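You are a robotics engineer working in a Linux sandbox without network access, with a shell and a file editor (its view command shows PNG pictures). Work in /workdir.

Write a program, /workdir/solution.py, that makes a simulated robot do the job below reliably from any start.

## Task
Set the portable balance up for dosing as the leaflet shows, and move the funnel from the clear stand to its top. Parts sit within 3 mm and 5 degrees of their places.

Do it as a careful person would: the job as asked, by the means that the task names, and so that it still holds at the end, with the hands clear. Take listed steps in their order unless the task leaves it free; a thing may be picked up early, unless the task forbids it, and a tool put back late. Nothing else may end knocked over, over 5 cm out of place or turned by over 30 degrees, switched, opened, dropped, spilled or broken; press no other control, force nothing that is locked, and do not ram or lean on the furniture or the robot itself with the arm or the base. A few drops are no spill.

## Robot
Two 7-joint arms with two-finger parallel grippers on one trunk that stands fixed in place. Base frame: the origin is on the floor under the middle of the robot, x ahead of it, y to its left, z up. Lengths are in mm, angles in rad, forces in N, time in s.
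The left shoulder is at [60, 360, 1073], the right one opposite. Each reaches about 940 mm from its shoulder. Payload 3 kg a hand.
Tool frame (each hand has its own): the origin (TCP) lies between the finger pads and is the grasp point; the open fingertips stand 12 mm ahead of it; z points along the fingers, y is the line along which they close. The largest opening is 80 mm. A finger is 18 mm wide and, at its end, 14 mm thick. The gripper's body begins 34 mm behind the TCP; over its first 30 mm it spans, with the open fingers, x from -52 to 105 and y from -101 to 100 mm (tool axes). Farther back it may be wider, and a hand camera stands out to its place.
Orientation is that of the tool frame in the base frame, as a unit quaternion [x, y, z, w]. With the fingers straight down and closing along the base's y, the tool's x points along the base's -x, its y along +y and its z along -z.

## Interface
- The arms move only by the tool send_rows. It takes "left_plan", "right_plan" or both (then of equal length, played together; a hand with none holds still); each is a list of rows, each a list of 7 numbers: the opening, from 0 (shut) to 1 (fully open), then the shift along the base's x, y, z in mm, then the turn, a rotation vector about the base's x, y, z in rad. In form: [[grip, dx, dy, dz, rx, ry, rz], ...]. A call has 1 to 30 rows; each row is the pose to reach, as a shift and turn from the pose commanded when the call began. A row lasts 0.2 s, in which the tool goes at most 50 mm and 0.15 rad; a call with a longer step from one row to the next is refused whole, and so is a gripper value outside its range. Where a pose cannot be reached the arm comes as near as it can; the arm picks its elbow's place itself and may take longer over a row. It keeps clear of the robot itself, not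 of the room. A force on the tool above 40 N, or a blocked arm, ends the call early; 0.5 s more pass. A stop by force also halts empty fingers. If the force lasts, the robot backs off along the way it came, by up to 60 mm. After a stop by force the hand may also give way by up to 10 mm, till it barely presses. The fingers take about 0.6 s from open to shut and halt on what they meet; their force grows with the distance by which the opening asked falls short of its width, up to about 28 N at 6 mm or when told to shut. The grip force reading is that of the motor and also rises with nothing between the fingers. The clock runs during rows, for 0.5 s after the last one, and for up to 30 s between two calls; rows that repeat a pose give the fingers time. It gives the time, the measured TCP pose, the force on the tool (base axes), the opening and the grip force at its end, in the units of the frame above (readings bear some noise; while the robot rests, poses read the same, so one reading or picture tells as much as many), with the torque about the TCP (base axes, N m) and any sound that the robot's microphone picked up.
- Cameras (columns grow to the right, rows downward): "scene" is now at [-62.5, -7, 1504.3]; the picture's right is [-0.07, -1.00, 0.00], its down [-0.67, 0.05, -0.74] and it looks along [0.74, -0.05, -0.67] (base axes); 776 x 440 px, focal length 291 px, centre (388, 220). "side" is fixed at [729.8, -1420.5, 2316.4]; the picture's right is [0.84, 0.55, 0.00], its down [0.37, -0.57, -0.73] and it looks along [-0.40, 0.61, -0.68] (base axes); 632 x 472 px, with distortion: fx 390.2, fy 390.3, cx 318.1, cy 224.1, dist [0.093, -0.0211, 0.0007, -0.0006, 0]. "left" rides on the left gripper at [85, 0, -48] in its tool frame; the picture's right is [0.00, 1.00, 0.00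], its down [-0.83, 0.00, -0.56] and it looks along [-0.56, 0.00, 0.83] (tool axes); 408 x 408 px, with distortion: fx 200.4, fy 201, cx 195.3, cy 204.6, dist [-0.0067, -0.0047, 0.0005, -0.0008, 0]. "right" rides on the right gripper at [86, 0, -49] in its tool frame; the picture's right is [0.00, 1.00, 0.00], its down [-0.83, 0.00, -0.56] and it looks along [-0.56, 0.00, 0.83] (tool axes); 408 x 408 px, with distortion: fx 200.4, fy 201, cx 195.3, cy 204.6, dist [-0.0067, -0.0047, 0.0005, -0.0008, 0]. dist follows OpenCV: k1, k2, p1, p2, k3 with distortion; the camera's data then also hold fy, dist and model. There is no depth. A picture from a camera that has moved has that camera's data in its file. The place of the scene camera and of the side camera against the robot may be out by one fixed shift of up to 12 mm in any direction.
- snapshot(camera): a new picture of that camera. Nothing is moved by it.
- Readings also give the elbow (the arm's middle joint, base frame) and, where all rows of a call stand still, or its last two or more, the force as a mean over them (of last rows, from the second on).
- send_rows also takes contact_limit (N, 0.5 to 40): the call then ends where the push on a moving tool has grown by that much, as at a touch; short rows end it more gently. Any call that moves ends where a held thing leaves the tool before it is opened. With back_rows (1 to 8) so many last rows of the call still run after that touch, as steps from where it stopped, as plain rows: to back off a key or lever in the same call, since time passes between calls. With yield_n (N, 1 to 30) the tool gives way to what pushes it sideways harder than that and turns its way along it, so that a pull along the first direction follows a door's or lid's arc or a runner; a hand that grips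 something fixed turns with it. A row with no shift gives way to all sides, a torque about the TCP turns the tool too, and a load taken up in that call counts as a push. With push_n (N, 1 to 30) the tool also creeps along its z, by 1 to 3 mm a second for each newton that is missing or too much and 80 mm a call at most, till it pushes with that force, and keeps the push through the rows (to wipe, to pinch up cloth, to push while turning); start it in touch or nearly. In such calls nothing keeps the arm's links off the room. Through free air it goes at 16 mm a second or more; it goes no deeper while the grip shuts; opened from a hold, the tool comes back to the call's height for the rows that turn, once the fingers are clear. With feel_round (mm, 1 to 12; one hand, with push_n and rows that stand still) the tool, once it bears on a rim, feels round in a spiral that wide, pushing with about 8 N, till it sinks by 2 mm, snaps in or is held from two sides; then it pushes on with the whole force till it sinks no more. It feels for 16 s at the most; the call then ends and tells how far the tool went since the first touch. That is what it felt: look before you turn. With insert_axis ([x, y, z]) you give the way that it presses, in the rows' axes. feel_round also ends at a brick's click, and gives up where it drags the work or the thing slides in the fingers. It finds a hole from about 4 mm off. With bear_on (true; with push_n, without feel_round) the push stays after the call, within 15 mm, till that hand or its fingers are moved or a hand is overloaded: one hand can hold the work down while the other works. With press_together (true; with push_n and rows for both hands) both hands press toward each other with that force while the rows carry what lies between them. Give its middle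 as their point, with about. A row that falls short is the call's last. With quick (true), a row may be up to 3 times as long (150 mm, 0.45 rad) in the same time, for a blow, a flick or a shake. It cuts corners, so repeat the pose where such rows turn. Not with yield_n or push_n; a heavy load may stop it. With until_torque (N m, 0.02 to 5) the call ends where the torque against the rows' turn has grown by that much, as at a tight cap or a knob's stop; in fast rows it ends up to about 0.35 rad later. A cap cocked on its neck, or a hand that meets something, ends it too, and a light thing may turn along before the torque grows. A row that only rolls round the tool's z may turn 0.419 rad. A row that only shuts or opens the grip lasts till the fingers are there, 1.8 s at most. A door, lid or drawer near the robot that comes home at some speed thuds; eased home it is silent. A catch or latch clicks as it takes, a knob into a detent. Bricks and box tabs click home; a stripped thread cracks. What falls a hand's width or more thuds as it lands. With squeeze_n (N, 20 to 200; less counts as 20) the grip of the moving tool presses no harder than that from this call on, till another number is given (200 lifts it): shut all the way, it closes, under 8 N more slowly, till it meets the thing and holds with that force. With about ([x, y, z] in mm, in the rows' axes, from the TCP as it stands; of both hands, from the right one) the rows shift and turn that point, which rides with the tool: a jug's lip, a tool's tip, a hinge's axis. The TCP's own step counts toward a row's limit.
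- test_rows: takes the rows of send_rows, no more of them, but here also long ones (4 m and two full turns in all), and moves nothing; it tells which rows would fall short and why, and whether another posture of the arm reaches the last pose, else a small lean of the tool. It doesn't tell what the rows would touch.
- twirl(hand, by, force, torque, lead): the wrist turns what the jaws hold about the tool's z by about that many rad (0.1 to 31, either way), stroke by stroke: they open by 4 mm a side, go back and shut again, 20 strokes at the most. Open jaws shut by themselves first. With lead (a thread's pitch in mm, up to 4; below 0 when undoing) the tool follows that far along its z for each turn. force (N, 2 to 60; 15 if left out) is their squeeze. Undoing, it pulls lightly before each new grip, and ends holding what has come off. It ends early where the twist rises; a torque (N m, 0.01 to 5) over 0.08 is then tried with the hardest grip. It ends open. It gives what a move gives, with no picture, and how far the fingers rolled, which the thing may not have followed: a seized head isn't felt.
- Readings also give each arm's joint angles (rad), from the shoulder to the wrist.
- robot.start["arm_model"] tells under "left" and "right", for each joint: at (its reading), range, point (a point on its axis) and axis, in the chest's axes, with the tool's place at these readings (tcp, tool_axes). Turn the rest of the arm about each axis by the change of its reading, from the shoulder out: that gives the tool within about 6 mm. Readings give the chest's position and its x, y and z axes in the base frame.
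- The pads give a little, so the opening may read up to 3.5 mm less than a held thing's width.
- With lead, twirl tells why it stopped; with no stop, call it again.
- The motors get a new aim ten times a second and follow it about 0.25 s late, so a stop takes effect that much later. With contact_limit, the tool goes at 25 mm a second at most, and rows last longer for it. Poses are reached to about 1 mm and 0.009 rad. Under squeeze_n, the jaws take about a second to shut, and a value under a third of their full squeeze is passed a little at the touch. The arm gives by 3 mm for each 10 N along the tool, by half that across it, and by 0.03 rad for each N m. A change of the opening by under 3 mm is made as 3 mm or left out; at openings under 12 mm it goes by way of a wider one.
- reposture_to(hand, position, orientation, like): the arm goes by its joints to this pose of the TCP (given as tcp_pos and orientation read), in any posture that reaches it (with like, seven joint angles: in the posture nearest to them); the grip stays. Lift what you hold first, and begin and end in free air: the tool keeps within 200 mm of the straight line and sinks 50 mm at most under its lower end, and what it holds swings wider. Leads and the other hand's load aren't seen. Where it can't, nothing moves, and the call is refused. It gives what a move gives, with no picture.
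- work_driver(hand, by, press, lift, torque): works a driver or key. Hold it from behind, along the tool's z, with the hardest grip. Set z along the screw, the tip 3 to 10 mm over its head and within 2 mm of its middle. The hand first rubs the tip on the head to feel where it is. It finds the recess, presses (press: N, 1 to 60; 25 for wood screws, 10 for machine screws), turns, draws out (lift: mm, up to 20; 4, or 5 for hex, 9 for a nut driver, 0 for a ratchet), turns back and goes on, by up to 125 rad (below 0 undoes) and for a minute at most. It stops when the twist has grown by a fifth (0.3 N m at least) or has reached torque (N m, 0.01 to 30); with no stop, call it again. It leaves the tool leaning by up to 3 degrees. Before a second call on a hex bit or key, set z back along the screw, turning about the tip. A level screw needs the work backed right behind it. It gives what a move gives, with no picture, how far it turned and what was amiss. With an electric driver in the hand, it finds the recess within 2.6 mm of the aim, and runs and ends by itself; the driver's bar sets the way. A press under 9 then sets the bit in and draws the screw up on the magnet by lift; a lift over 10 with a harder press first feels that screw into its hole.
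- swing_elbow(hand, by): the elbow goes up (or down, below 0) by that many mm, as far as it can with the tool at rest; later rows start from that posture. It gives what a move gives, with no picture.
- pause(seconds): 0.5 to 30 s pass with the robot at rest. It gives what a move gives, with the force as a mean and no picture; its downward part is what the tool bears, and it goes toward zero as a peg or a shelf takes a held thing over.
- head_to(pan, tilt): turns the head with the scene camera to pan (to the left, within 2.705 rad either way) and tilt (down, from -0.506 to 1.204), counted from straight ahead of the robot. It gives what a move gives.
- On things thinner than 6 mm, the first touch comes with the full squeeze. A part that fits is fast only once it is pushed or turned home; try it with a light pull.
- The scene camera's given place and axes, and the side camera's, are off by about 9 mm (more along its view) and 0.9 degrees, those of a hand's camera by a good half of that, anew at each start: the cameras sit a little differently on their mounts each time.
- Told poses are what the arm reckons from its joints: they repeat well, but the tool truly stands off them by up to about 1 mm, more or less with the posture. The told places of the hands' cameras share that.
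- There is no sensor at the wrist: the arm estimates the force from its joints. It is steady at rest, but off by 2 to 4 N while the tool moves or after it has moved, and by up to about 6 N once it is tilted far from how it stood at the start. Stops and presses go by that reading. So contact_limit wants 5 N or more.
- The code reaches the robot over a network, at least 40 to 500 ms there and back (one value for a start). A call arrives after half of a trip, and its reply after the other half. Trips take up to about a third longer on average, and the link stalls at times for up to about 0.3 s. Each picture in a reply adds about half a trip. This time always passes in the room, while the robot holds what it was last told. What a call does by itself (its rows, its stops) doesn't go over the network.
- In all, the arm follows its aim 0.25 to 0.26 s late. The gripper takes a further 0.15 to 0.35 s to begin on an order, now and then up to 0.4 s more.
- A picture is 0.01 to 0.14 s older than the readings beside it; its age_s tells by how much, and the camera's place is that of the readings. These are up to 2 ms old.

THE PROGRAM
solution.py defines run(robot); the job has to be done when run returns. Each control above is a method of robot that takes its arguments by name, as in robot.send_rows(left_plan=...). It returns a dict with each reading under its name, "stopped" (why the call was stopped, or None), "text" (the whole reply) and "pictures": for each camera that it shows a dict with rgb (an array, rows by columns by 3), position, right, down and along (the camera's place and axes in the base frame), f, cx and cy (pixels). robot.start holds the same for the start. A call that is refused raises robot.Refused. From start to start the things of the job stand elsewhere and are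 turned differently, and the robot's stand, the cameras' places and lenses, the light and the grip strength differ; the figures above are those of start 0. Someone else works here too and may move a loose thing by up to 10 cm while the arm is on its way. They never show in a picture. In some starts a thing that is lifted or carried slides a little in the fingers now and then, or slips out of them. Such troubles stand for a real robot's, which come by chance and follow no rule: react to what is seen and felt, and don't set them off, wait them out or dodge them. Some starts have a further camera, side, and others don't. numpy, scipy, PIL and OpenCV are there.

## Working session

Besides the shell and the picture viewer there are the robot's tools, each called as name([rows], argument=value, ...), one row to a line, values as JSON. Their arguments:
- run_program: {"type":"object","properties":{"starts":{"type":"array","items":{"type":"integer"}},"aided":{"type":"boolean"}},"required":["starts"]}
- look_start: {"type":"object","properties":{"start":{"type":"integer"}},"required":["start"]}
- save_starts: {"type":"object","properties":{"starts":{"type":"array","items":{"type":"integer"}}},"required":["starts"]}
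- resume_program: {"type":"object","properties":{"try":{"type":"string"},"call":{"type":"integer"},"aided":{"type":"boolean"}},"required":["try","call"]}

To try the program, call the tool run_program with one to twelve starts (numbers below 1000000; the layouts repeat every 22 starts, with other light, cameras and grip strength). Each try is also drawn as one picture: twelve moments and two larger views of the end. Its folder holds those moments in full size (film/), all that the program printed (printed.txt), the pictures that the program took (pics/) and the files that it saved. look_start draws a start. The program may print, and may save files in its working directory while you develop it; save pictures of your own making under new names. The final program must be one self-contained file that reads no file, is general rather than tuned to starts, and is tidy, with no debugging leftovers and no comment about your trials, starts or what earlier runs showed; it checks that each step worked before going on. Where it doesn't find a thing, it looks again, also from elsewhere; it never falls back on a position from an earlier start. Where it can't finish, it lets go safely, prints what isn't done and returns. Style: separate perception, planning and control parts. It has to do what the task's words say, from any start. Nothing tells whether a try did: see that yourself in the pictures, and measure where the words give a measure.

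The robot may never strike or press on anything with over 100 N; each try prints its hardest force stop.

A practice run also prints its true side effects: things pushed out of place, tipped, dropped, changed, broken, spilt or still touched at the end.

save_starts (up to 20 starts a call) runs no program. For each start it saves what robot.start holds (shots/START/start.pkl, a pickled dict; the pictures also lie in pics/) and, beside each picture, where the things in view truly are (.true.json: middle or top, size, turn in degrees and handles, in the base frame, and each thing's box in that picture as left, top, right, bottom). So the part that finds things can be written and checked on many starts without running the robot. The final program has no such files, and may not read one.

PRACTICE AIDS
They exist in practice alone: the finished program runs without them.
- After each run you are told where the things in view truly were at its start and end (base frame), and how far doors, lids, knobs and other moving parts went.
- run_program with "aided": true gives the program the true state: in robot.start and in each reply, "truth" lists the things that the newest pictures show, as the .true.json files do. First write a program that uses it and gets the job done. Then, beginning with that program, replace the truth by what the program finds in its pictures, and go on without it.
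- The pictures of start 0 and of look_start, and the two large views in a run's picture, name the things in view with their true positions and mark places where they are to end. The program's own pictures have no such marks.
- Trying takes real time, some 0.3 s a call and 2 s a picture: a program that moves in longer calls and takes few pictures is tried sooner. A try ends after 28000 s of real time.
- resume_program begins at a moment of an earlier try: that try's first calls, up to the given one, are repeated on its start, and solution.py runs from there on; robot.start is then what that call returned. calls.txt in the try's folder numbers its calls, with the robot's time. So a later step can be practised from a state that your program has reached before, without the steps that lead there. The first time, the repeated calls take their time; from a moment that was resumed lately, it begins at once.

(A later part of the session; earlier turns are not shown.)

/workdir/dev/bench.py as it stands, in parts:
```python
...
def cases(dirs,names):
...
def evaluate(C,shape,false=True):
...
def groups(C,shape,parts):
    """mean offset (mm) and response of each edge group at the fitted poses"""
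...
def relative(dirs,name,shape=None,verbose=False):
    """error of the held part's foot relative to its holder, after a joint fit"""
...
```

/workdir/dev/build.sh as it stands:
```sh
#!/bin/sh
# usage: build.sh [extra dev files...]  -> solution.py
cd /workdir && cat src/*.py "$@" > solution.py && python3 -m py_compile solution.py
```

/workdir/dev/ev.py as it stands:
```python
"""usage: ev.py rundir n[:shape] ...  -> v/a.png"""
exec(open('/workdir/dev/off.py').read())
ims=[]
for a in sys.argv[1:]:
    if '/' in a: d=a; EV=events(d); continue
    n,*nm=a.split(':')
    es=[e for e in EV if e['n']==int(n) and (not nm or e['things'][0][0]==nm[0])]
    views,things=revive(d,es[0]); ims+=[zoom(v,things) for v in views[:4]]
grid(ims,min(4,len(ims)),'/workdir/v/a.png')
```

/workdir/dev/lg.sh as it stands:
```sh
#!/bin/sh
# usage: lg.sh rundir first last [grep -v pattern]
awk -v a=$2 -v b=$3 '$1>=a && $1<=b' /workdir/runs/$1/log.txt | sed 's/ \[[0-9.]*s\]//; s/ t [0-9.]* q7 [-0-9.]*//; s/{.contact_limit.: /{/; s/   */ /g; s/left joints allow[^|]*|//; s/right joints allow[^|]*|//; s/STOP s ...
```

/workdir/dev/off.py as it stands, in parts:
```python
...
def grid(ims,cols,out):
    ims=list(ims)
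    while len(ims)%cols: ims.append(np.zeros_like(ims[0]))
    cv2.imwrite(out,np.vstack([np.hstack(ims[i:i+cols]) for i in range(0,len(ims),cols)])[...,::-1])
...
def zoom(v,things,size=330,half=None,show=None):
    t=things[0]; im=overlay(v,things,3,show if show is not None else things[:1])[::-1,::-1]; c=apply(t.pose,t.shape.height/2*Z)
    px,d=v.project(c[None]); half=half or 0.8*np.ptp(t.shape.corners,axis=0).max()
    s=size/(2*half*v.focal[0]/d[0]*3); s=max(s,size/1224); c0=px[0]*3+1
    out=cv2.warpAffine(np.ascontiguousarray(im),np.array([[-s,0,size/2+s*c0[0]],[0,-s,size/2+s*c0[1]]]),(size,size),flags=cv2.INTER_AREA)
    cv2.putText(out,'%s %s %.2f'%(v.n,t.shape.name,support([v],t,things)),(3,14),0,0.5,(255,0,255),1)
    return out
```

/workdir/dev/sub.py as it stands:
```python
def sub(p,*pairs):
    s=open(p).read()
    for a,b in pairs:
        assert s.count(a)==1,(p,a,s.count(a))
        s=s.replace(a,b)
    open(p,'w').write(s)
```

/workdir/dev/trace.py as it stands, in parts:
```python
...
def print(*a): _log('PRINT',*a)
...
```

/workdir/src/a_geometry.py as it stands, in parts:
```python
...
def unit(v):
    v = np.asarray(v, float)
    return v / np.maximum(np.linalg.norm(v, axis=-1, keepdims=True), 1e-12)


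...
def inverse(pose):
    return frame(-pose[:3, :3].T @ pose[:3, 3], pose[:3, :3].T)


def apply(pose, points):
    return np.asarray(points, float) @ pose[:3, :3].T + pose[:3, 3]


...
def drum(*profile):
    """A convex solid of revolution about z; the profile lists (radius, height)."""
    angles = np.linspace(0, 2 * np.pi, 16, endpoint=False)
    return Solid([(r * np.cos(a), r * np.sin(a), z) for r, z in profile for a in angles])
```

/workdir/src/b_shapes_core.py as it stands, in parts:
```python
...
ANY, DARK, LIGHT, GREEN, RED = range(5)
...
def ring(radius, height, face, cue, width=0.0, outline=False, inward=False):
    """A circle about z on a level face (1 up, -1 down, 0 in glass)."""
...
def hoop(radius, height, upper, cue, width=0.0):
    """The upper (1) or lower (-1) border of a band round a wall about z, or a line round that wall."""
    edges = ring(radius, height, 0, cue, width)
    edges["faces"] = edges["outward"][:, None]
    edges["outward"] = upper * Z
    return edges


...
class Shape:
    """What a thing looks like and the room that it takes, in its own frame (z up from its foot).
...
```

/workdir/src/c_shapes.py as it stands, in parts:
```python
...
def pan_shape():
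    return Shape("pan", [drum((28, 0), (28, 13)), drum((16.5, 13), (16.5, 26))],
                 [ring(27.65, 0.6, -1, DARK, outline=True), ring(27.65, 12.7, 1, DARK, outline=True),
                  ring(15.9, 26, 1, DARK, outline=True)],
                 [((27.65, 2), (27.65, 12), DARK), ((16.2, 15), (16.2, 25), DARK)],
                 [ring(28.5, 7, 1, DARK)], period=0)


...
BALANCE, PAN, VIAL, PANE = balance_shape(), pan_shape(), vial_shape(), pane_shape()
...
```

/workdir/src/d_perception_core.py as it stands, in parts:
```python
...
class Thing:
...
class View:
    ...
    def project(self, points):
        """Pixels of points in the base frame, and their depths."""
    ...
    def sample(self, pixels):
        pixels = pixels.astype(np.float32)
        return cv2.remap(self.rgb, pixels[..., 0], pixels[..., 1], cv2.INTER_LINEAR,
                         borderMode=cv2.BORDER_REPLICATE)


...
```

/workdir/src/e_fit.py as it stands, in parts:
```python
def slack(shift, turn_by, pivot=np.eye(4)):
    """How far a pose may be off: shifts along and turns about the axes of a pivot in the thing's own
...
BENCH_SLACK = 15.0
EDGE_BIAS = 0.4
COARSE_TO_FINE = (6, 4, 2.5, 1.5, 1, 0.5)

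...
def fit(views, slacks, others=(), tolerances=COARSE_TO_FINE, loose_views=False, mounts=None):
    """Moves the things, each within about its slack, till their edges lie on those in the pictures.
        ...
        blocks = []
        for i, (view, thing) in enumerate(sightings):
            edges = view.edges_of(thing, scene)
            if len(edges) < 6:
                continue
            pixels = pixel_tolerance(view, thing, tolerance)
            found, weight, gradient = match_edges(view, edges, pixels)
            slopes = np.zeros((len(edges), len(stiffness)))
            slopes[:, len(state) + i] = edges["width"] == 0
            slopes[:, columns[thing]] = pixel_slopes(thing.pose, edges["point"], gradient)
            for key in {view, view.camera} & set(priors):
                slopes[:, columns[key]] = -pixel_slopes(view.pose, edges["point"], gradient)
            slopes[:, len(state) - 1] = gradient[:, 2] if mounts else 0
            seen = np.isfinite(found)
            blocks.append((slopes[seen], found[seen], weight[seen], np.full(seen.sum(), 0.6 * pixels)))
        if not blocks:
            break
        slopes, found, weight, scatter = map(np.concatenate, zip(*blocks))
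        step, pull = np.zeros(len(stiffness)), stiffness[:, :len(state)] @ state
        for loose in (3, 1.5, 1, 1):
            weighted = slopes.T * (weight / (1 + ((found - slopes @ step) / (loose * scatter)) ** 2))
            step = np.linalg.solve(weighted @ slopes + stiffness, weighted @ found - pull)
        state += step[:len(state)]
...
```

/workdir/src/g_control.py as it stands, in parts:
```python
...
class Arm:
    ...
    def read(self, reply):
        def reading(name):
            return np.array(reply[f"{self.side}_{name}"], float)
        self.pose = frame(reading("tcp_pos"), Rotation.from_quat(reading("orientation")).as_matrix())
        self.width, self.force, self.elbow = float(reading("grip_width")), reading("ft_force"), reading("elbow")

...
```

```bash
cd /workdir && cat > dev/t1.py <<'E'
exec(open('/workdir/dev/bench.py').read())
RUNS=['runs/020_start%d'%s for s in (2,8,20,21,5,6,7,9)]
relative(RUNS,'pan',verbose=True)
for nm in ('vial','cup','funnel','lid'): relative(RUNS,nm)
C=[c for c in cases(RUNS,['pan']) if c['stage']!='survey'][::2]; evaluate(C,PAN,False)
groups(C,PAN,{'foot':([ring(27.65, 0.6, -1, DARK, outline=True)],[]),'sh':([ring(27.65, 12.7, 1, DARK, outline=True)],[]),'top':([ring(15.9, 26, 1, DARK, outline=True)],[]),'w1':([],[((27.65, 2), (27.65, 12), DARK)]),'w2':([],[((16.2, 15), (16.2, 25), DARK)])})
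E
python3 dev/t1.py | cut -c1-160; W=150 dev/lg.sh 020_start7 44 70 | grep 'is_seen\|STOP' | cut -c1-120 | tail -12; python3 dev/ev.py runs/020_start7 57:pan runs/020_start2 87:pan
```

```text
runs/020_start2 12 [-2.4 -0.1 -0.7] [0.5 0.3 0.3]
runs/020_start8 2 [-0.1  0.2 -0.1] [0.1 0.  0.1]
runs/020_start20 2 [ 0.  -0.4 -0.2] [0.2 0.3 0.3]
runs/020_start21 2 [ 0.3  0.3 -0.2] [0.1 0.3 0. ]
runs/020_start5 2 [ 0.3 -0.2 -0.1] [0.4 0.2 0.6]
runs/020_start6 2 [-0.5  0.4  0.1] [0.2 0.2 0.1]
runs/020_start7 7 [-1.2 -0.  -0.3] [0.5 0.1 0.3]
runs/020_start9 3 [-0.7  0.5  0. ] [0.3 0.2 0.2]
pan tool x,y,z mean [-0.51  0.1  -0.17] rms [1.   0.32 0.29]
vial tool x,y,z mean [ 1.06 -0.01  0.43] rms [1.39 0.21 0.63]
cup tool x,y,z mean [-0.04  0.02  0.2 ] rms [0.34 0.52 0.33]
funnel tool x,y,z mean [ 0.31 -0.2   1.19] rms [0.41 0.44 1.28]
lid tool x,y,z mean [ 0.71  0.01 -0.04] rms [0.8  0.38 0.3 ]
held    n15  err [ 0.2 -0.7 -0.2] sd [1.2 1.6 0.9] lean 0.6 sup 0.76 min 0.65 false 0.00 max 0.00
holder  n11  err [ 0.7  0.3 -0.3] sd [1.2 0.7 0.9] lean 0.2 sup 0.75 min 0.71 false 0.00 max 0.00
pickA   n7   err [-0.1  0.2  0. ] sd [1.  1.3 0. ] lean 0.0 sup 0.81 min 0.73 false 0.00 max 0.00
pickB   n3   err [1.3 0.3 0. ] sd [0.3 0.9 0. ] lean 0.0 sup 0.73 min 0.67 false 0.00 max 0.00
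pickC   n7   err [0.3 0.4 0. ] sd [0.7 1.2 0. ] lean 0.0 sup 0.43 min 0.09 false 0.00 max 0.00
seated  n5   err [0.  0.7 0.4] sd [1.4 0.2 0.8] lean 0.3 sup 0.77 min 0.71 false 0.00 max 0.00
foot      held0 -0.1/0.85 held1 +0.1/0.85 holder0 -0.2/0.67 holder1 -0.1/0.93 pickA -0.1/0.94 pickB +0.0/0.79 pickC +0.2/0.52 seated0 -0.2/0.69 seated1 -0.1/0.9
sh        held1 +0.0/0.73 holder0 +0.1/0.94 holder1 +0.3/0.90 pickA +0.0/0.95 pickB +0.2/0.89 pickC +0.4/0.57 seated0 +0.1/0.92 seated1 +0.1/0.95
top       held0 -0.0/0.96 held1 -0.0/0.84 holder0 +0.2/0.81 holder1 -1.2/0.68 pickB +0.3/0.73 pickC +0.3/0.44 seated0 +0.2/0.86 seated1 -0.4/0.79
w1        held0 +0.5/0.53 held1 +0.0/0.84 holder0 +0.1/0.92 holder1 +0.1/0.96 pickA +0.3/0.91 pickB +0.1/0.92 pickC +0.2/0.58 seated0 +0.3/0.79 seated1 -0.1/0.9
w2        held1 +0.4/0.88 holder0 -0.5/0.37 holder1 +0.4/0.87 pickA -2.8/0.00 pickB -0.3/0.48 pickC +0.0/0.20 seated0 -1.4/0.13 seated1 +0.4/0.91
54 is_seen balance True (809.9 -49.3 726.9 y0.0 l0.0) 0.82 0.76 err [-0.1 0.6 1.9] yaw -90.0 tilt 0
55 rows r 10 [ 0. 0. -11.3] g0 {7.0} -> [809.7 -49.4 812.5] f [-2.4 -0.5 0.5] w 32.4 STOP 8 (right hand): the force on t
58 is_seen pan True (810.1 -49.1 787.9 y179.9 l0.2) 0.61 0.55 err [-1.9 0.9 1.9] yaw 85.0 tilt 1
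58 is_seen balance True (809.9 -49.3 726.9 y0.0 l0.0) 0.83 0.76 err [-0.1 0.7 1.9] yaw -90.0 tilt 0
59 rows r 10 [ 0. 0. -11.9] g0 {7.0} -> [809.6 -49.7 812.7] f [-0.7 -0.3 0.5] w 32.4 STOP 8 (right hand): the force on t
62 is_seen pan True (810.9 -49.4 786.9 y180.0 l0.5) 0.62 0.63 err [-1.2 0.6 1.9] yaw 85.0 tilt 0
62 is_seen balance True (809.9 -49.3 726.9 y0.0 l0.0) 0.83 0.76 err [-0.1 0.7 1.9] yaw -90.0 tilt 0
63 rows r 10 [ 0. 0. -11.] g0 {7.0} -> [810.2 -49.3 812.5] f [-0.6 0.4 -1.7] w 32.4 STOP 8 (right hand): the force on th
66 is_seen pan True (809.6 -49.4 787.6 y179.9 l0.7) 0.64 0.54 err [-1.2 0.5 1.6] yaw 84.0 tilt 3
66 is_seen balance True (809.9 -49.4 726.9 y0.0 l0.0) 0.82 0.76 err [-0.1 0.6 1.9] yaw -90.0 tilt 0
69 is_seen pan True (808.9 -49.5 787.3 y179.9 l0.2) 0.64 0.54 err [-1.1 0.5 1.3] yaw 84.0 tilt 2
69 is_seen balance True (810.0 -49.4 726.9 y0.0 l0.0) 0.83 0.76 err [0. 0.6 1.9] yaw -90.0 tilt 0Traceback (most recent call last):
  File "/workdir/dev/ev.py", line 8, in <module>
    views,things=revive(d,es[0]); ims+=[zoom(v,things) for v in views[:4]]
                          ~~^^^
IndexError: list index out of range
```

```bash
cd /workdir && W=150 dev/lg.sh 020_start2 76 90 | grep 'is_seen pan\|choose\|plan_v' | cut -c1-120 | tail -3; python3 dev/ev.py runs/020_start7 58:pan runs/020_start2 88:pan
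```

```text
80 is_seen pan True (776.4 -32.9 785.1 y-74.7 l0.4) 0.70 0.60 err [ 0.4 -3. 0.1] yaw -125.0 tilt 0
84 is_seen pan True (776.1 -31.7 785.6 y-74.7 l0.2) 0.71 0.62 err [ 1. -2.6 -0.4] yaw -125.0 tilt 0
88 is_seen pan True (776.2 -31.4 785.0 y-74.8 l0.6) 0.70 0.62 err [ 0.3 -3.3 -0. ] yaw -124.0 tilt 1
```

View /workdir/v/a.png

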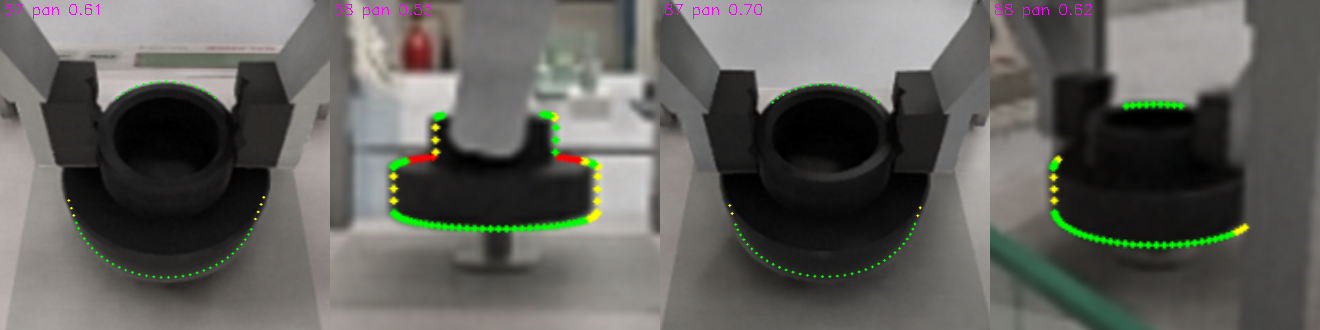

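```bash
cd /workdir && python3 - <<'E'
exec(open('dev/sub.py').read())
sub('src/e_fit.py',
('''            slopes[:, len(state) + i] = edges["width"] == 0
''','''            noise = np.hypot(1, SHAPE_ERROR * np.linalg.norm(gradient, axis=1))
            slopes[:, len(state) + i] = (edges["width"] == 0) * noise
'''),
('weight[seen], np.full','(weight / noise ** 2)[seen], np.full'),
('EDGE_BIAS = 0.4\n','EDGE_BIAS, SHAPE_ERROR = 0.4, 0.8\n'))
E
cat > dev/t1.py <<'E'
exec(open('/workdir/dev/bench.py').read())
RUNS=['runs/020_start%d'%s for s in (2,8,20,21,5,6,7,9)]+RUNS
for EDGE_BIAS,SHAPE_ERROR in eval(sys.argv[1]):
    print(EDGE_BIAS,SHAPE_ERROR)
    for nm in ('pan','vial','lid','pane'): relative(RUNS,nm)
E
(python3 dev/t1.py '((.4,0),(.4,.8))' > v/o1 &  python3 dev/t1.py '((.4,1.5),(.2,1.0))' > v/o2; wait); cat v/o1 v/o2
```

```text
0.4 0
pan tool x,y,z mean [-0.55  0.12 -0.21] rms [0.92 0.43 0.32]
vial tool x,y,z mean [ 0.94 -0.1   0.42] rms [1.21 0.28 0.62]
lid tool x,y,z mean [ 0.43  0.03 -0.08] rms [0.77 0.36 0.31]
pane tool x,y,z mean [ 0.04 -0.19 -0.03] rms [0.34 0.3  0.18]
0.4 0.8
pan tool x,y,z mean [-0.48  0.1  -0.13] rms [0.86 0.37 0.28]
vial tool x,y,z mean [ 0.35 -0.07  0.16] rms [0.67 0.23 0.39]
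lid tool x,y,z mean [ 0.52 -0.05 -0.05] rms [0.78 0.33 0.32]
pane tool x,y,z mean [ 0.05 -0.18 -0.06] rms [0.36 0.28 0.21]
0.4 1.5
pan tool x,y,z mean [-0.45  0.08 -0.08] rms [0.81 0.3  0.27]
vial tool x,y,z mean [ 0.17 -0.    0.07] rms [0.64 0.23 0.4 ]
lid tool x,y,z mean [ 0.5  -0.07 -0.03] rms [0.8  0.33 0.31]
pane tool x,y,z mean [ 0.04 -0.02 -0.07] rms [0.38 0.21 0.26]
0.2 1.0
pan tool x,y,z mean [-0.53  0.09 -0.17] rms [0.87 0.35 0.29]
vial tool x,y,z mean [ 0.33 -0.04  0.05] rms [0.67 0.22 0.4 ]
lid tool x,y,z mean [ 0.49 -0.07 -0.07] rms [0.77 0.32 0.34]
pane tool x,y,z mean [ 0.05 -0.15 -0.06] rms [0.36 0.26 0.22]
```

```bash
cd /workdir && sed -i 's/EDGE_BIAS, SHAPE_ERROR = 0.4, 0.8/EDGE_BIAS, SHAPE_ERROR = 0.4, 1.2/' src/e_fit.py && cat > dev/t2.py <<'E'
exec(open('/workdir/dev/bench.py').read())
ims=[]
for s in (2,7,8):
    c=[c for c in cases(['runs/020_start%d'%s],['pan']) if c['stage']=='held'][1]
    v=c['views'][0]; v.raw=(255*(v.raw/255.)**0.55).astype(np.uint8); t=Thing(PAN,c['true'])
    ims.append(zoom(v,[t],420,36,[]))
grid(ims,3,'v/a.png')
E
python3 dev/t2.py
```

```text
(no output)
```

View /workdir/v/a.png

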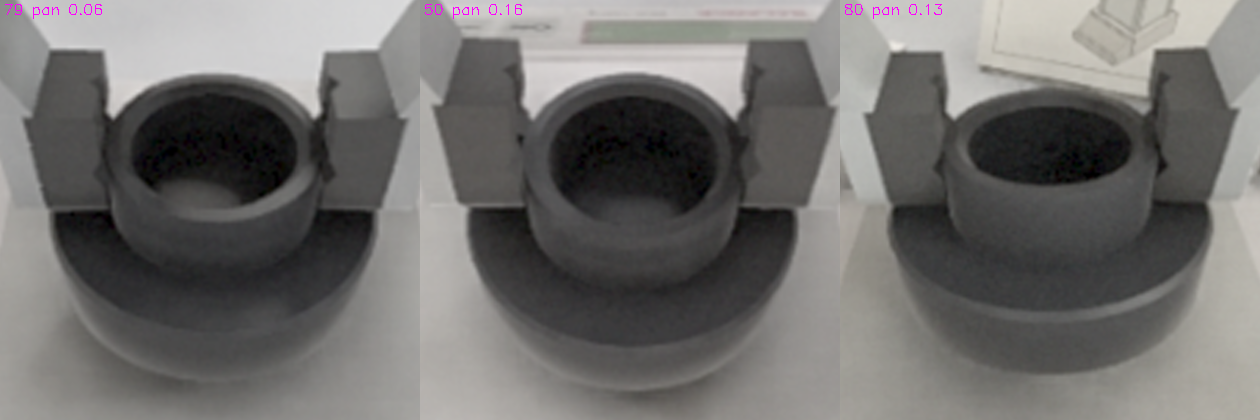

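```bash
cd /workdir && cat > dev/t1.py <<'E'
exec(open('/workdir/dev/bench.py').read())
RUNS=['runs/020_start%d'%s for s in (2,8,20,21,5,6,7,9)]+RUNS
def pan(r,z,foot=True):
    return Shape("pan", PAN.solids,[ring(27.65, 0.6, -1, DARK, outline=True), ring(27.65, 12.7, 1, DARK, outline=True),ring(15.9, 26, 1, DARK, outline=True),ring(r,z,1,LIGHT,inward=True)],
                 [((27.8, 2), (27.8, 12), DARK), ((16.5, 15), (16.5, 25), DARK)],period=0)
if sys.argv[1]=='a':
    C=[c for c in cases(RUNS,['pan']) if c['stage'] in('pickA','pickB','pickC','held','seated')][::3]; evaluate(C,pan(13.2,25.8),False)
    groups(C,PAN,{'hole':([ring(13.2,25.8,1,LIGHT,inward=True)],[]),'hole2':([ring(13.2,26.3,1,LIGHT,inward=True)],[])})
else:
    relative(RUNS,'pan',pan(13.2,25.8),True)
E
(python3 dev/t1.py a > v/o1 &  python3 dev/t1.py b > v/o2; wait); cat v/o1 v/o2 | cut -c1-150
```

```text
held    n22  err [ 0.  -0.8  0.2] sd [1.4 1.1 1. ] lean 0.5 sup 0.52 min 0.34 false 0.00 max 0.00
pickA   n5   err [-1.  -0.6  0. ] sd [0.7 0.4 0. ] lean 0.0 sup 0.78 min 0.76 false 0.00 max 0.00
pickB   n8   err [ 0.6  0.4 -0. ] sd [0.7 0.8 0. ] lean 0.0 sup 0.50 min 0.30 false 0.00 max 0.00
pickC   n3   err [-0.2  0.   0. ] sd [0.1 1.4 0. ] lean 0.0 sup 0.44 min 0.42 false 0.00 max 0.00
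seated  n2   err [-1.3  0.2  0.8] sd [0.4 0.7 0.2] lean 0.4 sup 0.61 min 0.60 false 0.00 max 0.00
hole      held0 -0.9/0.13 held1 -0.3/0.77 pickA +0.0/0.68 pickB -0.1/0.18 pickC -0.1/0.37 seated0 -0.5/0.31 seated1 -2.7/0.10
hole2     held0 -1.0/0.08 held1 -0.3/0.79 pickA +0.0/0.60 pickB -0.5/0.10 pickC -0.4/0.25 seated0 -0.7/0.28 seated1 -2.5/0.14
runs/020_start2 12 [-1.9 -0.  -0.2] [0.5 0.2 0.3]
runs/020_start8 2 [0.1 0.2 0.1] [0.1 0.  0.1]
runs/020_start20 2 [-0.  -0.3 -0.3] [0.  0.3 0.4]
runs/020_start21 2 [0.6 0.2 0.1] [0.  0.2 0. ]
runs/020_start5 2 [ 0.6 -0.1  0.3] [0.4 0.1 0.6]
runs/020_start6 2 [-0.1  0.3  0.2] [0.2 0.1 0.1]
runs/020_start7 7 [-0.9 -0.   0. ] [0.3 0.1 0.3]
runs/020_start9 3 [-0.3  0.5  0.2] [0.3 0.2 0.2]
runs/019_start1 3 [0.6 0.6 0.9] [0.3 0.3 0.3]
runs/019_start2 19 [-0.6 -0.3  0.1] [0.3 0.1 0.3]
runs/019_start3 3 [-0.4 -0.3  0. ] [0.3 0.  0.1]
runs/019_start4 3 [ 0.   0.4 -0.2] [0.4 0.1 0.1]
pan tool x,y,z mean [-0.19  0.09  0.09] rms [0.7  0.32 0.3 ]
```

```bash
cd /workdir && cat > dev/t2.py <<'E'
exec(open('/workdir/dev/bench.py').read())
CC=[]
for s in (8,20,21,5,6,9,7,2):
    c=[c for c in cases(['runs/020_start%d'%s],['pan']) if c['stage']=='held'][1]
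    t=Thing(PAN,c['true']); fit(c['views'],{t:slack(3,0.3)},c['others'],COARSE_TO_FINE[1:],True); v=c['views'][0]
    hd=apply(inverse(t.pose),v.eye); a0=np.arctan2(hd[1],hd[0]); out=[]
    for sector in (0,60,120,180):
        ang=a0+np.radians(np.r_[sector+np.arange(-15,16,3),-sector+np.arange(-15,16,3)]); rr=np.arange(9,18,0.1)
        P=np.stack([np.outer(np.cos(ang),rr),np.outer(np.sin(ang),rr),np.full((len(ang),len(rr)),26.)],-1)
        g=gaussian_filter1d(v.sample(v.project(apply(t.pose,P))[0]).mean((0,2)),2,order=1)[:65]
        out.append('%.1f/%.3f'%(rr[g.argmax()],g.max()*10))
    print(s,*out)
E
python3 dev/t2.py
```

```text
8 14.4/0.140 13.9/0.130 15.4/0.109 15.4/0.137
20 14.4/0.182 14.0/0.147 11.0/0.055 15.4/0.182
21 14.4/0.146 13.8/0.158 15.4/0.234 15.4/0.311
5 14.0/0.105 13.7/0.126 15.4/0.160 15.4/0.198
6 14.7/0.201 13.9/0.102 15.4/0.383 15.4/0.569
9 14.3/0.157 13.9/0.149 15.4/0.150 15.4/0.361
7 11.2/0.041 14.2/0.078 14.1/0.102 15.4/0.489
2 15.4/0.119 14.2/0.097 15.4/0.226 15.4/0.631
```

```bash
cd /workdir && cat > dev/t1.py <<'E'
exec(open('/workdir/dev/bench.py').read())
RUNS=['runs/020_start%d'%s for s in (2,8,20,21,5,6,7,9)]+RUNS
foot=ring(27.65, 0.6, -1, DARK, outline=True)
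if sys.argv[1]=='b':
    foot=hoop(27.8,0.6,-1,DARK); foot['faces']=unit(foot['faces']-0.25*Z)
P=Shape("pan", PAN.solids,[foot, ring(27.65, 12.7, 1, DARK, outline=True),ring(15.9, 26, 1, DARK, outline=True),hoop(14.2,26,1,LIGHT)],
                 [((27.8, 2), (27.8, 12), DARK), ((16.5, 15), (16.5, 25), DARK)],period=0)
relative(RUNS,'pan',P,True)
E
(python3 dev/t1.py a > v/o1 &  python3 dev/t1.py b > v/o2; wait); paste v/o1 v/o2 | sed 's/runs.0.._start//g' | cut -c1-150
```

```text
2 12 [-2.1 -0.1 -0.6] [0.6 0.2 0.4]	2 12 [-2.  -0.1 -0.5] [0.6 0.1 0.4]
8 2 [-0.1  0.2 -0. ] [0.1 0.  0. ]	8 2 [-0.1  0.2  0. ] [0.1 0.  0. ]
20 2 [-0.3 -0.3 -0.4] [0.1 0.3 0.4]	20 2 [-0.3 -0.4 -0.3] [0.1 0.3 0.4]
21 2 [ 0.4  0.2 -0. ] [0.  0.2 0. ]	21 2 [0.4 0.2 0. ] [0.  0.2 0. ]
5 2 [ 0.4 -0.1  0.2] [0.4 0.1 0.6]	5 2 [ 0.4 -0.2  0.2] [0.4 0.1 0.6]
6 2 [-0.3  0.3  0.1] [0.2 0.1 0.1]	6 2 [-0.3  0.3  0.2] [0.2 0.1 0.1]
7 7 [-0.9 -0.  -0.1] [0.4 0.1 0.3]	7 7 [-0.3 -0.  -0.3] [0.3 0.1 0.3]
9 3 [-0.6  0.4  0. ] [0.3 0.1 0.2]	9 3 [-0.6  0.4  0.1] [0.3 0.1 0.2]
1 3 [-0.3  0.7  0.3] [0.3 0.3 0.4]	1 3 [-0.4  0.6  0.3] [0.3 0.2 0.4]
2 19 [-0.9 -0.3 -0.2] [0.4 0.1 0.3]	2 19 [-0.8 -0.3 -0.1] [0.3 0.1 0.3]
3 3 [-0.7 -0.3 -0.2] [0.3 0.  0.1]	3 3 [-0.8 -0.3 -0.1] [0.3 0.1 0.1]
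4 3 [-0.3  0.4 -0.4] [0.4 0.1 0.1]	4 3 [-0.3  0.3 -0.3] [0.4 0.1 0.1]
pan tool x,y,z mean [-0.49  0.09 -0.1 ] rms [0.8  0.33 0.26]	pan tool x,y,z mean [-0.43  0.06 -0.07] rms [0.73 0.3  0.24]
```

```bash
cd /workdir && python3 - <<'E'
exec(open('dev/sub.py').read())
sub('src/c_shapes.py',
('''    return Shape("pan", [drum((28, 0), (28, 13)), drum((16.5, 13), (16.5, 26))],
                 [ring(27.65, 0.6, -1, DARK, outline=True), ring(27.65, 12.7, 1, DARK, outline=True),
                  ring(15.9, 26, 1, DARK, outline=True)],
                 [((27.65, 2), (27.65, 12), DARK), ((16.2, 15), (16.2, 25), DARK)],
''','''    """Its glossy wall fades into the ground when seen steeply, so the foot counts only from the side."""
    foot = hoop(27.8, 0.6, -1, DARK)
    foot["faces"] = unit(foot["faces"] - 0.25 * Z)
    return Shape("pan", [drum((28, 0), (28, 13)), drum((16.5, 13), (16.5, 26))],
                 [foot, ring(27.65, 12.7, 1, DARK, outline=True), ring(15.9, 26, 1, DARK, outline=True),
                  hoop(14.2, 26, 1, LIGHT)],
                 [((27.8, 2), (27.8, 12), DARK), ((16.5, 15), (16.5, 25), DARK)],
'''))
E
cat > solution.py <<'E'
def run(robot):
    for k in (dict(left_plan=[[1,50,0,0,0,0,0],[1,100,-50,0,0,0,0.5]]), dict(left_plan=[[1,100,0,0,0,0,0],[1,700,0,0,0,0,0],[1,100,0,0,0,0,0]]), dict(left_plan=[[1,0,-480,0,0,0,0]]),dict(left_plan=[[1,0,0,0,0,0,0.1*i] for i in range(30)])):
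        r=robot.test_rows(**k); print({a:(b if a!='text' else b[:900]) for a,b in r.items() if not a.startswith(('left_','right_','chest','head'))}); print()
E
```

```text
(no output)
```

run_program(starts=[0], aided=true)

```text
start 0: the program ran to its end; ended at 1 s after 4 calls; force stops 0; side effects: none; picture: runs/021_start0/film.png
truly, at the start (base frame, mm): black vial pan middle [618.0, -160.0, 738.0], turned -79.0 degrees; dosing vial middle [679.0, -326.0, 753.0], turned -109.0 degrees; glass pane middle [722.0, 281.0, 782.0], turned -3.0 degrees; glass pane middle [720.0, 241.0, 782.0], turned -3.0 degrees; glass pane middle [718.0, 201.0, 782.0], turned -3.0 degrees; glass pane middle [716.0, 161.0, 782.0], turned -3.0 degrees; shield lid middle [864.0, 125.0, 740.0], turned -85.0 degrees; black funnel cup middle [843.0, -267.0, 810.0], turned -74.0 degrees; powder funnel middle [862.0, -334.0, 795.0], turned -74.0 degrees; pane rack middle [719.0, 221.0, 739.0], turned -93.0 degrees; clear stand middle [853.0, -301.0, 767.0], turned -74.0 degrees; portable balance middle [780.0, -50.0, 798.0], turned -90.0 degrees
truly, at the end (base frame, mm): black vial pan middle [618.0, -160.0, 738.0], turned -79.0 degrees; dosing vial middle [679.0, -326.0, 753.0], turned -109.0 degrees; glass pane middle [722.0, 281.0, 782.0], turned -3.0 degrees; glass pane middle [720.0, 241.0, 782.0], turned -3.0 degrees; glass pane middle [718.0, 201.0, 782.0], turned -3.0 degrees; glass pane middle [716.0, 161.0, 782.0], turned -3.0 degrees; shield lid middle [864.0, 125.0, 740.0], turned -85.0 degrees; black funnel cup middle [843.0, -267.0, 810.0], turned -74.0 degrees; powder funnel middle [862.0, -334.0, 795.0], turned -74.0 degrees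; pane rack middle [719.0, 221.0, 739.0], turned -93.0 degrees; clear stand middle [853.0, -301.0, 767.0], turned -74.0 degrees; portable balance middle [780.0, -50.0, 798.0], turned -90.0 degrees
84.0, 28.0], 'yaw': -93.0, 'tilt': 0, 'foot_top_z': [725.0, 753.0]}, {'name': 'clear stand', 'centre': [853.0, -301.0, 767.0], 'size': [144.0, 76.0, 84.0], 'yaw': -74.0, 'tilt': 0, 'foot_top_z': [725.0, 809.0]}, {'name': 'portable balance', 'centre': [780.0, -50.0, 798.0], 'size': [152.0, 212.0, 146.0], 'yaw': -90.0, 'tilt': 0, 'foot_top_z': [725.0, 871.0]}], 'pictures': {}}

{'stopped': None, 'text': 'left hand would fall short: row 29, 30 (row 29: joint 2, 7 at its end (1 is at the shoulder); short by 1.0 mm and 0.052 rad; another posture of the arm reaches the last pose)', 'left hand would fall short': 'row 29, 30 (row 29: joint 2, 7 at its end (1 is at the shoulder); short by 1.0 mm and 0.052 rad; another posture of the arm reaches the last pose)', 'truth': [{'name': 'black vial pan', 'centre': [618.0, -160.0, 738.0], 'size': [56.0, 56.0, 26.0], 'yaw': -79.0, 'tilt': 0, 'foot_top_z': [725.0, 751.0]}, {'name': 'dosing vial', 'centre': [679.0, -326.0, 753.0], 'size': [25.0, 25.0, 57.0], 'yaw': -109.0, 'tilt': 0, 'foot_top_z': [725.0, 782.0]}, {'name': 'glass pane', 'centre': [722.0, 281.0, 782.0], 'size': [106.0, 3.0, 98.0], 'yaw': -3.0, 'tilt': 0, 'foot_top_z': [733.0, 831.0]}, {'name': 'glass pane', 'centre': [720.0, 241.0, 782.0], 'size': [106.0, 3.0, 98.0], 'yaw': -3.0, 'tilt': 0, 'foot_top_z': [733.0, 831.0]}, {'name': 'glass pane', 'centre': [718.0, 201.0, 782.0], 'size': [106.0, 3.0, 98.0], 'yaw': -3.0, 'tilt': 0, 'foot_top_z': [733.0, 831.0]}, {'name': 'glass pane', 'centre': [716.0, 161.0, 782.0], 'size': [106.0, 3.0, 98.0], 'yaw': -3.0, 'tilt': 0, 'foot_top_z': [733.0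, 831.0]}, {'name': 'shield lid', 'centre': [864.0, 125.0, 740.0], 'size': [136.0, 136.0, 30.0], 'yaw': -85.0, 'tilt': 0, 'foot_top_z': [725.0, 755.0]}, {'name': 'black funnel cup', 'centre': [843.0, -267.0, 810.0], 'size': [48.0, 48.0, 42.0], 'yaw': -74.0, 'tilt': 0, 'foot_top_z': [789.0, 831.0]}, {'name': 'powder funnel', 'centre': [862.0, -334.0, 795.0], 'size': [56.0, 56.0, 92.0], 'yaw': -74.0, 'tilt': 0, 'foot_top_z': [749.0, 841.0]}, {'name': 'pane rack', 'centre': [719.0, 221.0, 739.0], 'size': [168.0, 84.0, 28.0], 'yaw': -93.0, 'tilt': 0, 'foot_top_z': [725.0, 753.0]}, {'name': 'clear stand', 'centre': [853.0, -301.0, 767.0], 'size': [144.0, 76.0, 84.0], 'yaw': -74.0, 'tilt': 0, 'foot_top_z': [725.0, 809.0]}, {'name': 'portable balance', 'centre': [780.0, -50.0, 798.0], 'size': [152.0, 212.0, 146.0], 'yaw': -90.0, 'tilt': 0, 'foot_top_z': [725.0, 871.0]}], 'pictures': {}}
```

```bash
cd /workdir && dev/build.sh; sed "s/'truth'.*//" runs/021_start0/printed.txt | cut -c1-330
```

```text
{'stopped': None, 'text': 'every row is in reach', 'every row is in reach': '', 

{'stopped': None, 'text': 'left hand would fall short: row 2, 3 (row 2: the arm is stretched; short by 359.0 mm and 0.0 rad; another posture of the arm reaches the last pose)', 'left hand would fall short': 'row 2, 3 (row 2: the arm is stretched; short by 359.0 mm and 0.0 rad; another posture of the arm reaches the last pose)', 

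{'stopped': None, 'text': 'left hand would fall short: row 1 (row 1: the arm would meet the other arm; short by 110.0 mm and 0.0 rad; no clear posture reaches the last pose from here)', 'left hand would fall short': 'row 1 (row 1: the arm would meet the other arm; short by 110.0 mm and 0.0 rad; no clear posture reaches the last 

{'stopped': None, 'text': 'left hand would fall short: row 29, 30 (row 29: joint 2, 7 at its end (1 is at the shoulder); short by 1.0 mm and 0.052 rad; another posture of the arm reaches the last pose)', 'left hand would fall short': 'row 29, 30 (row 29: joint 2, 7 at its end (1 is at the shoulder); short by 1.0 mm and 0.052 rad
```

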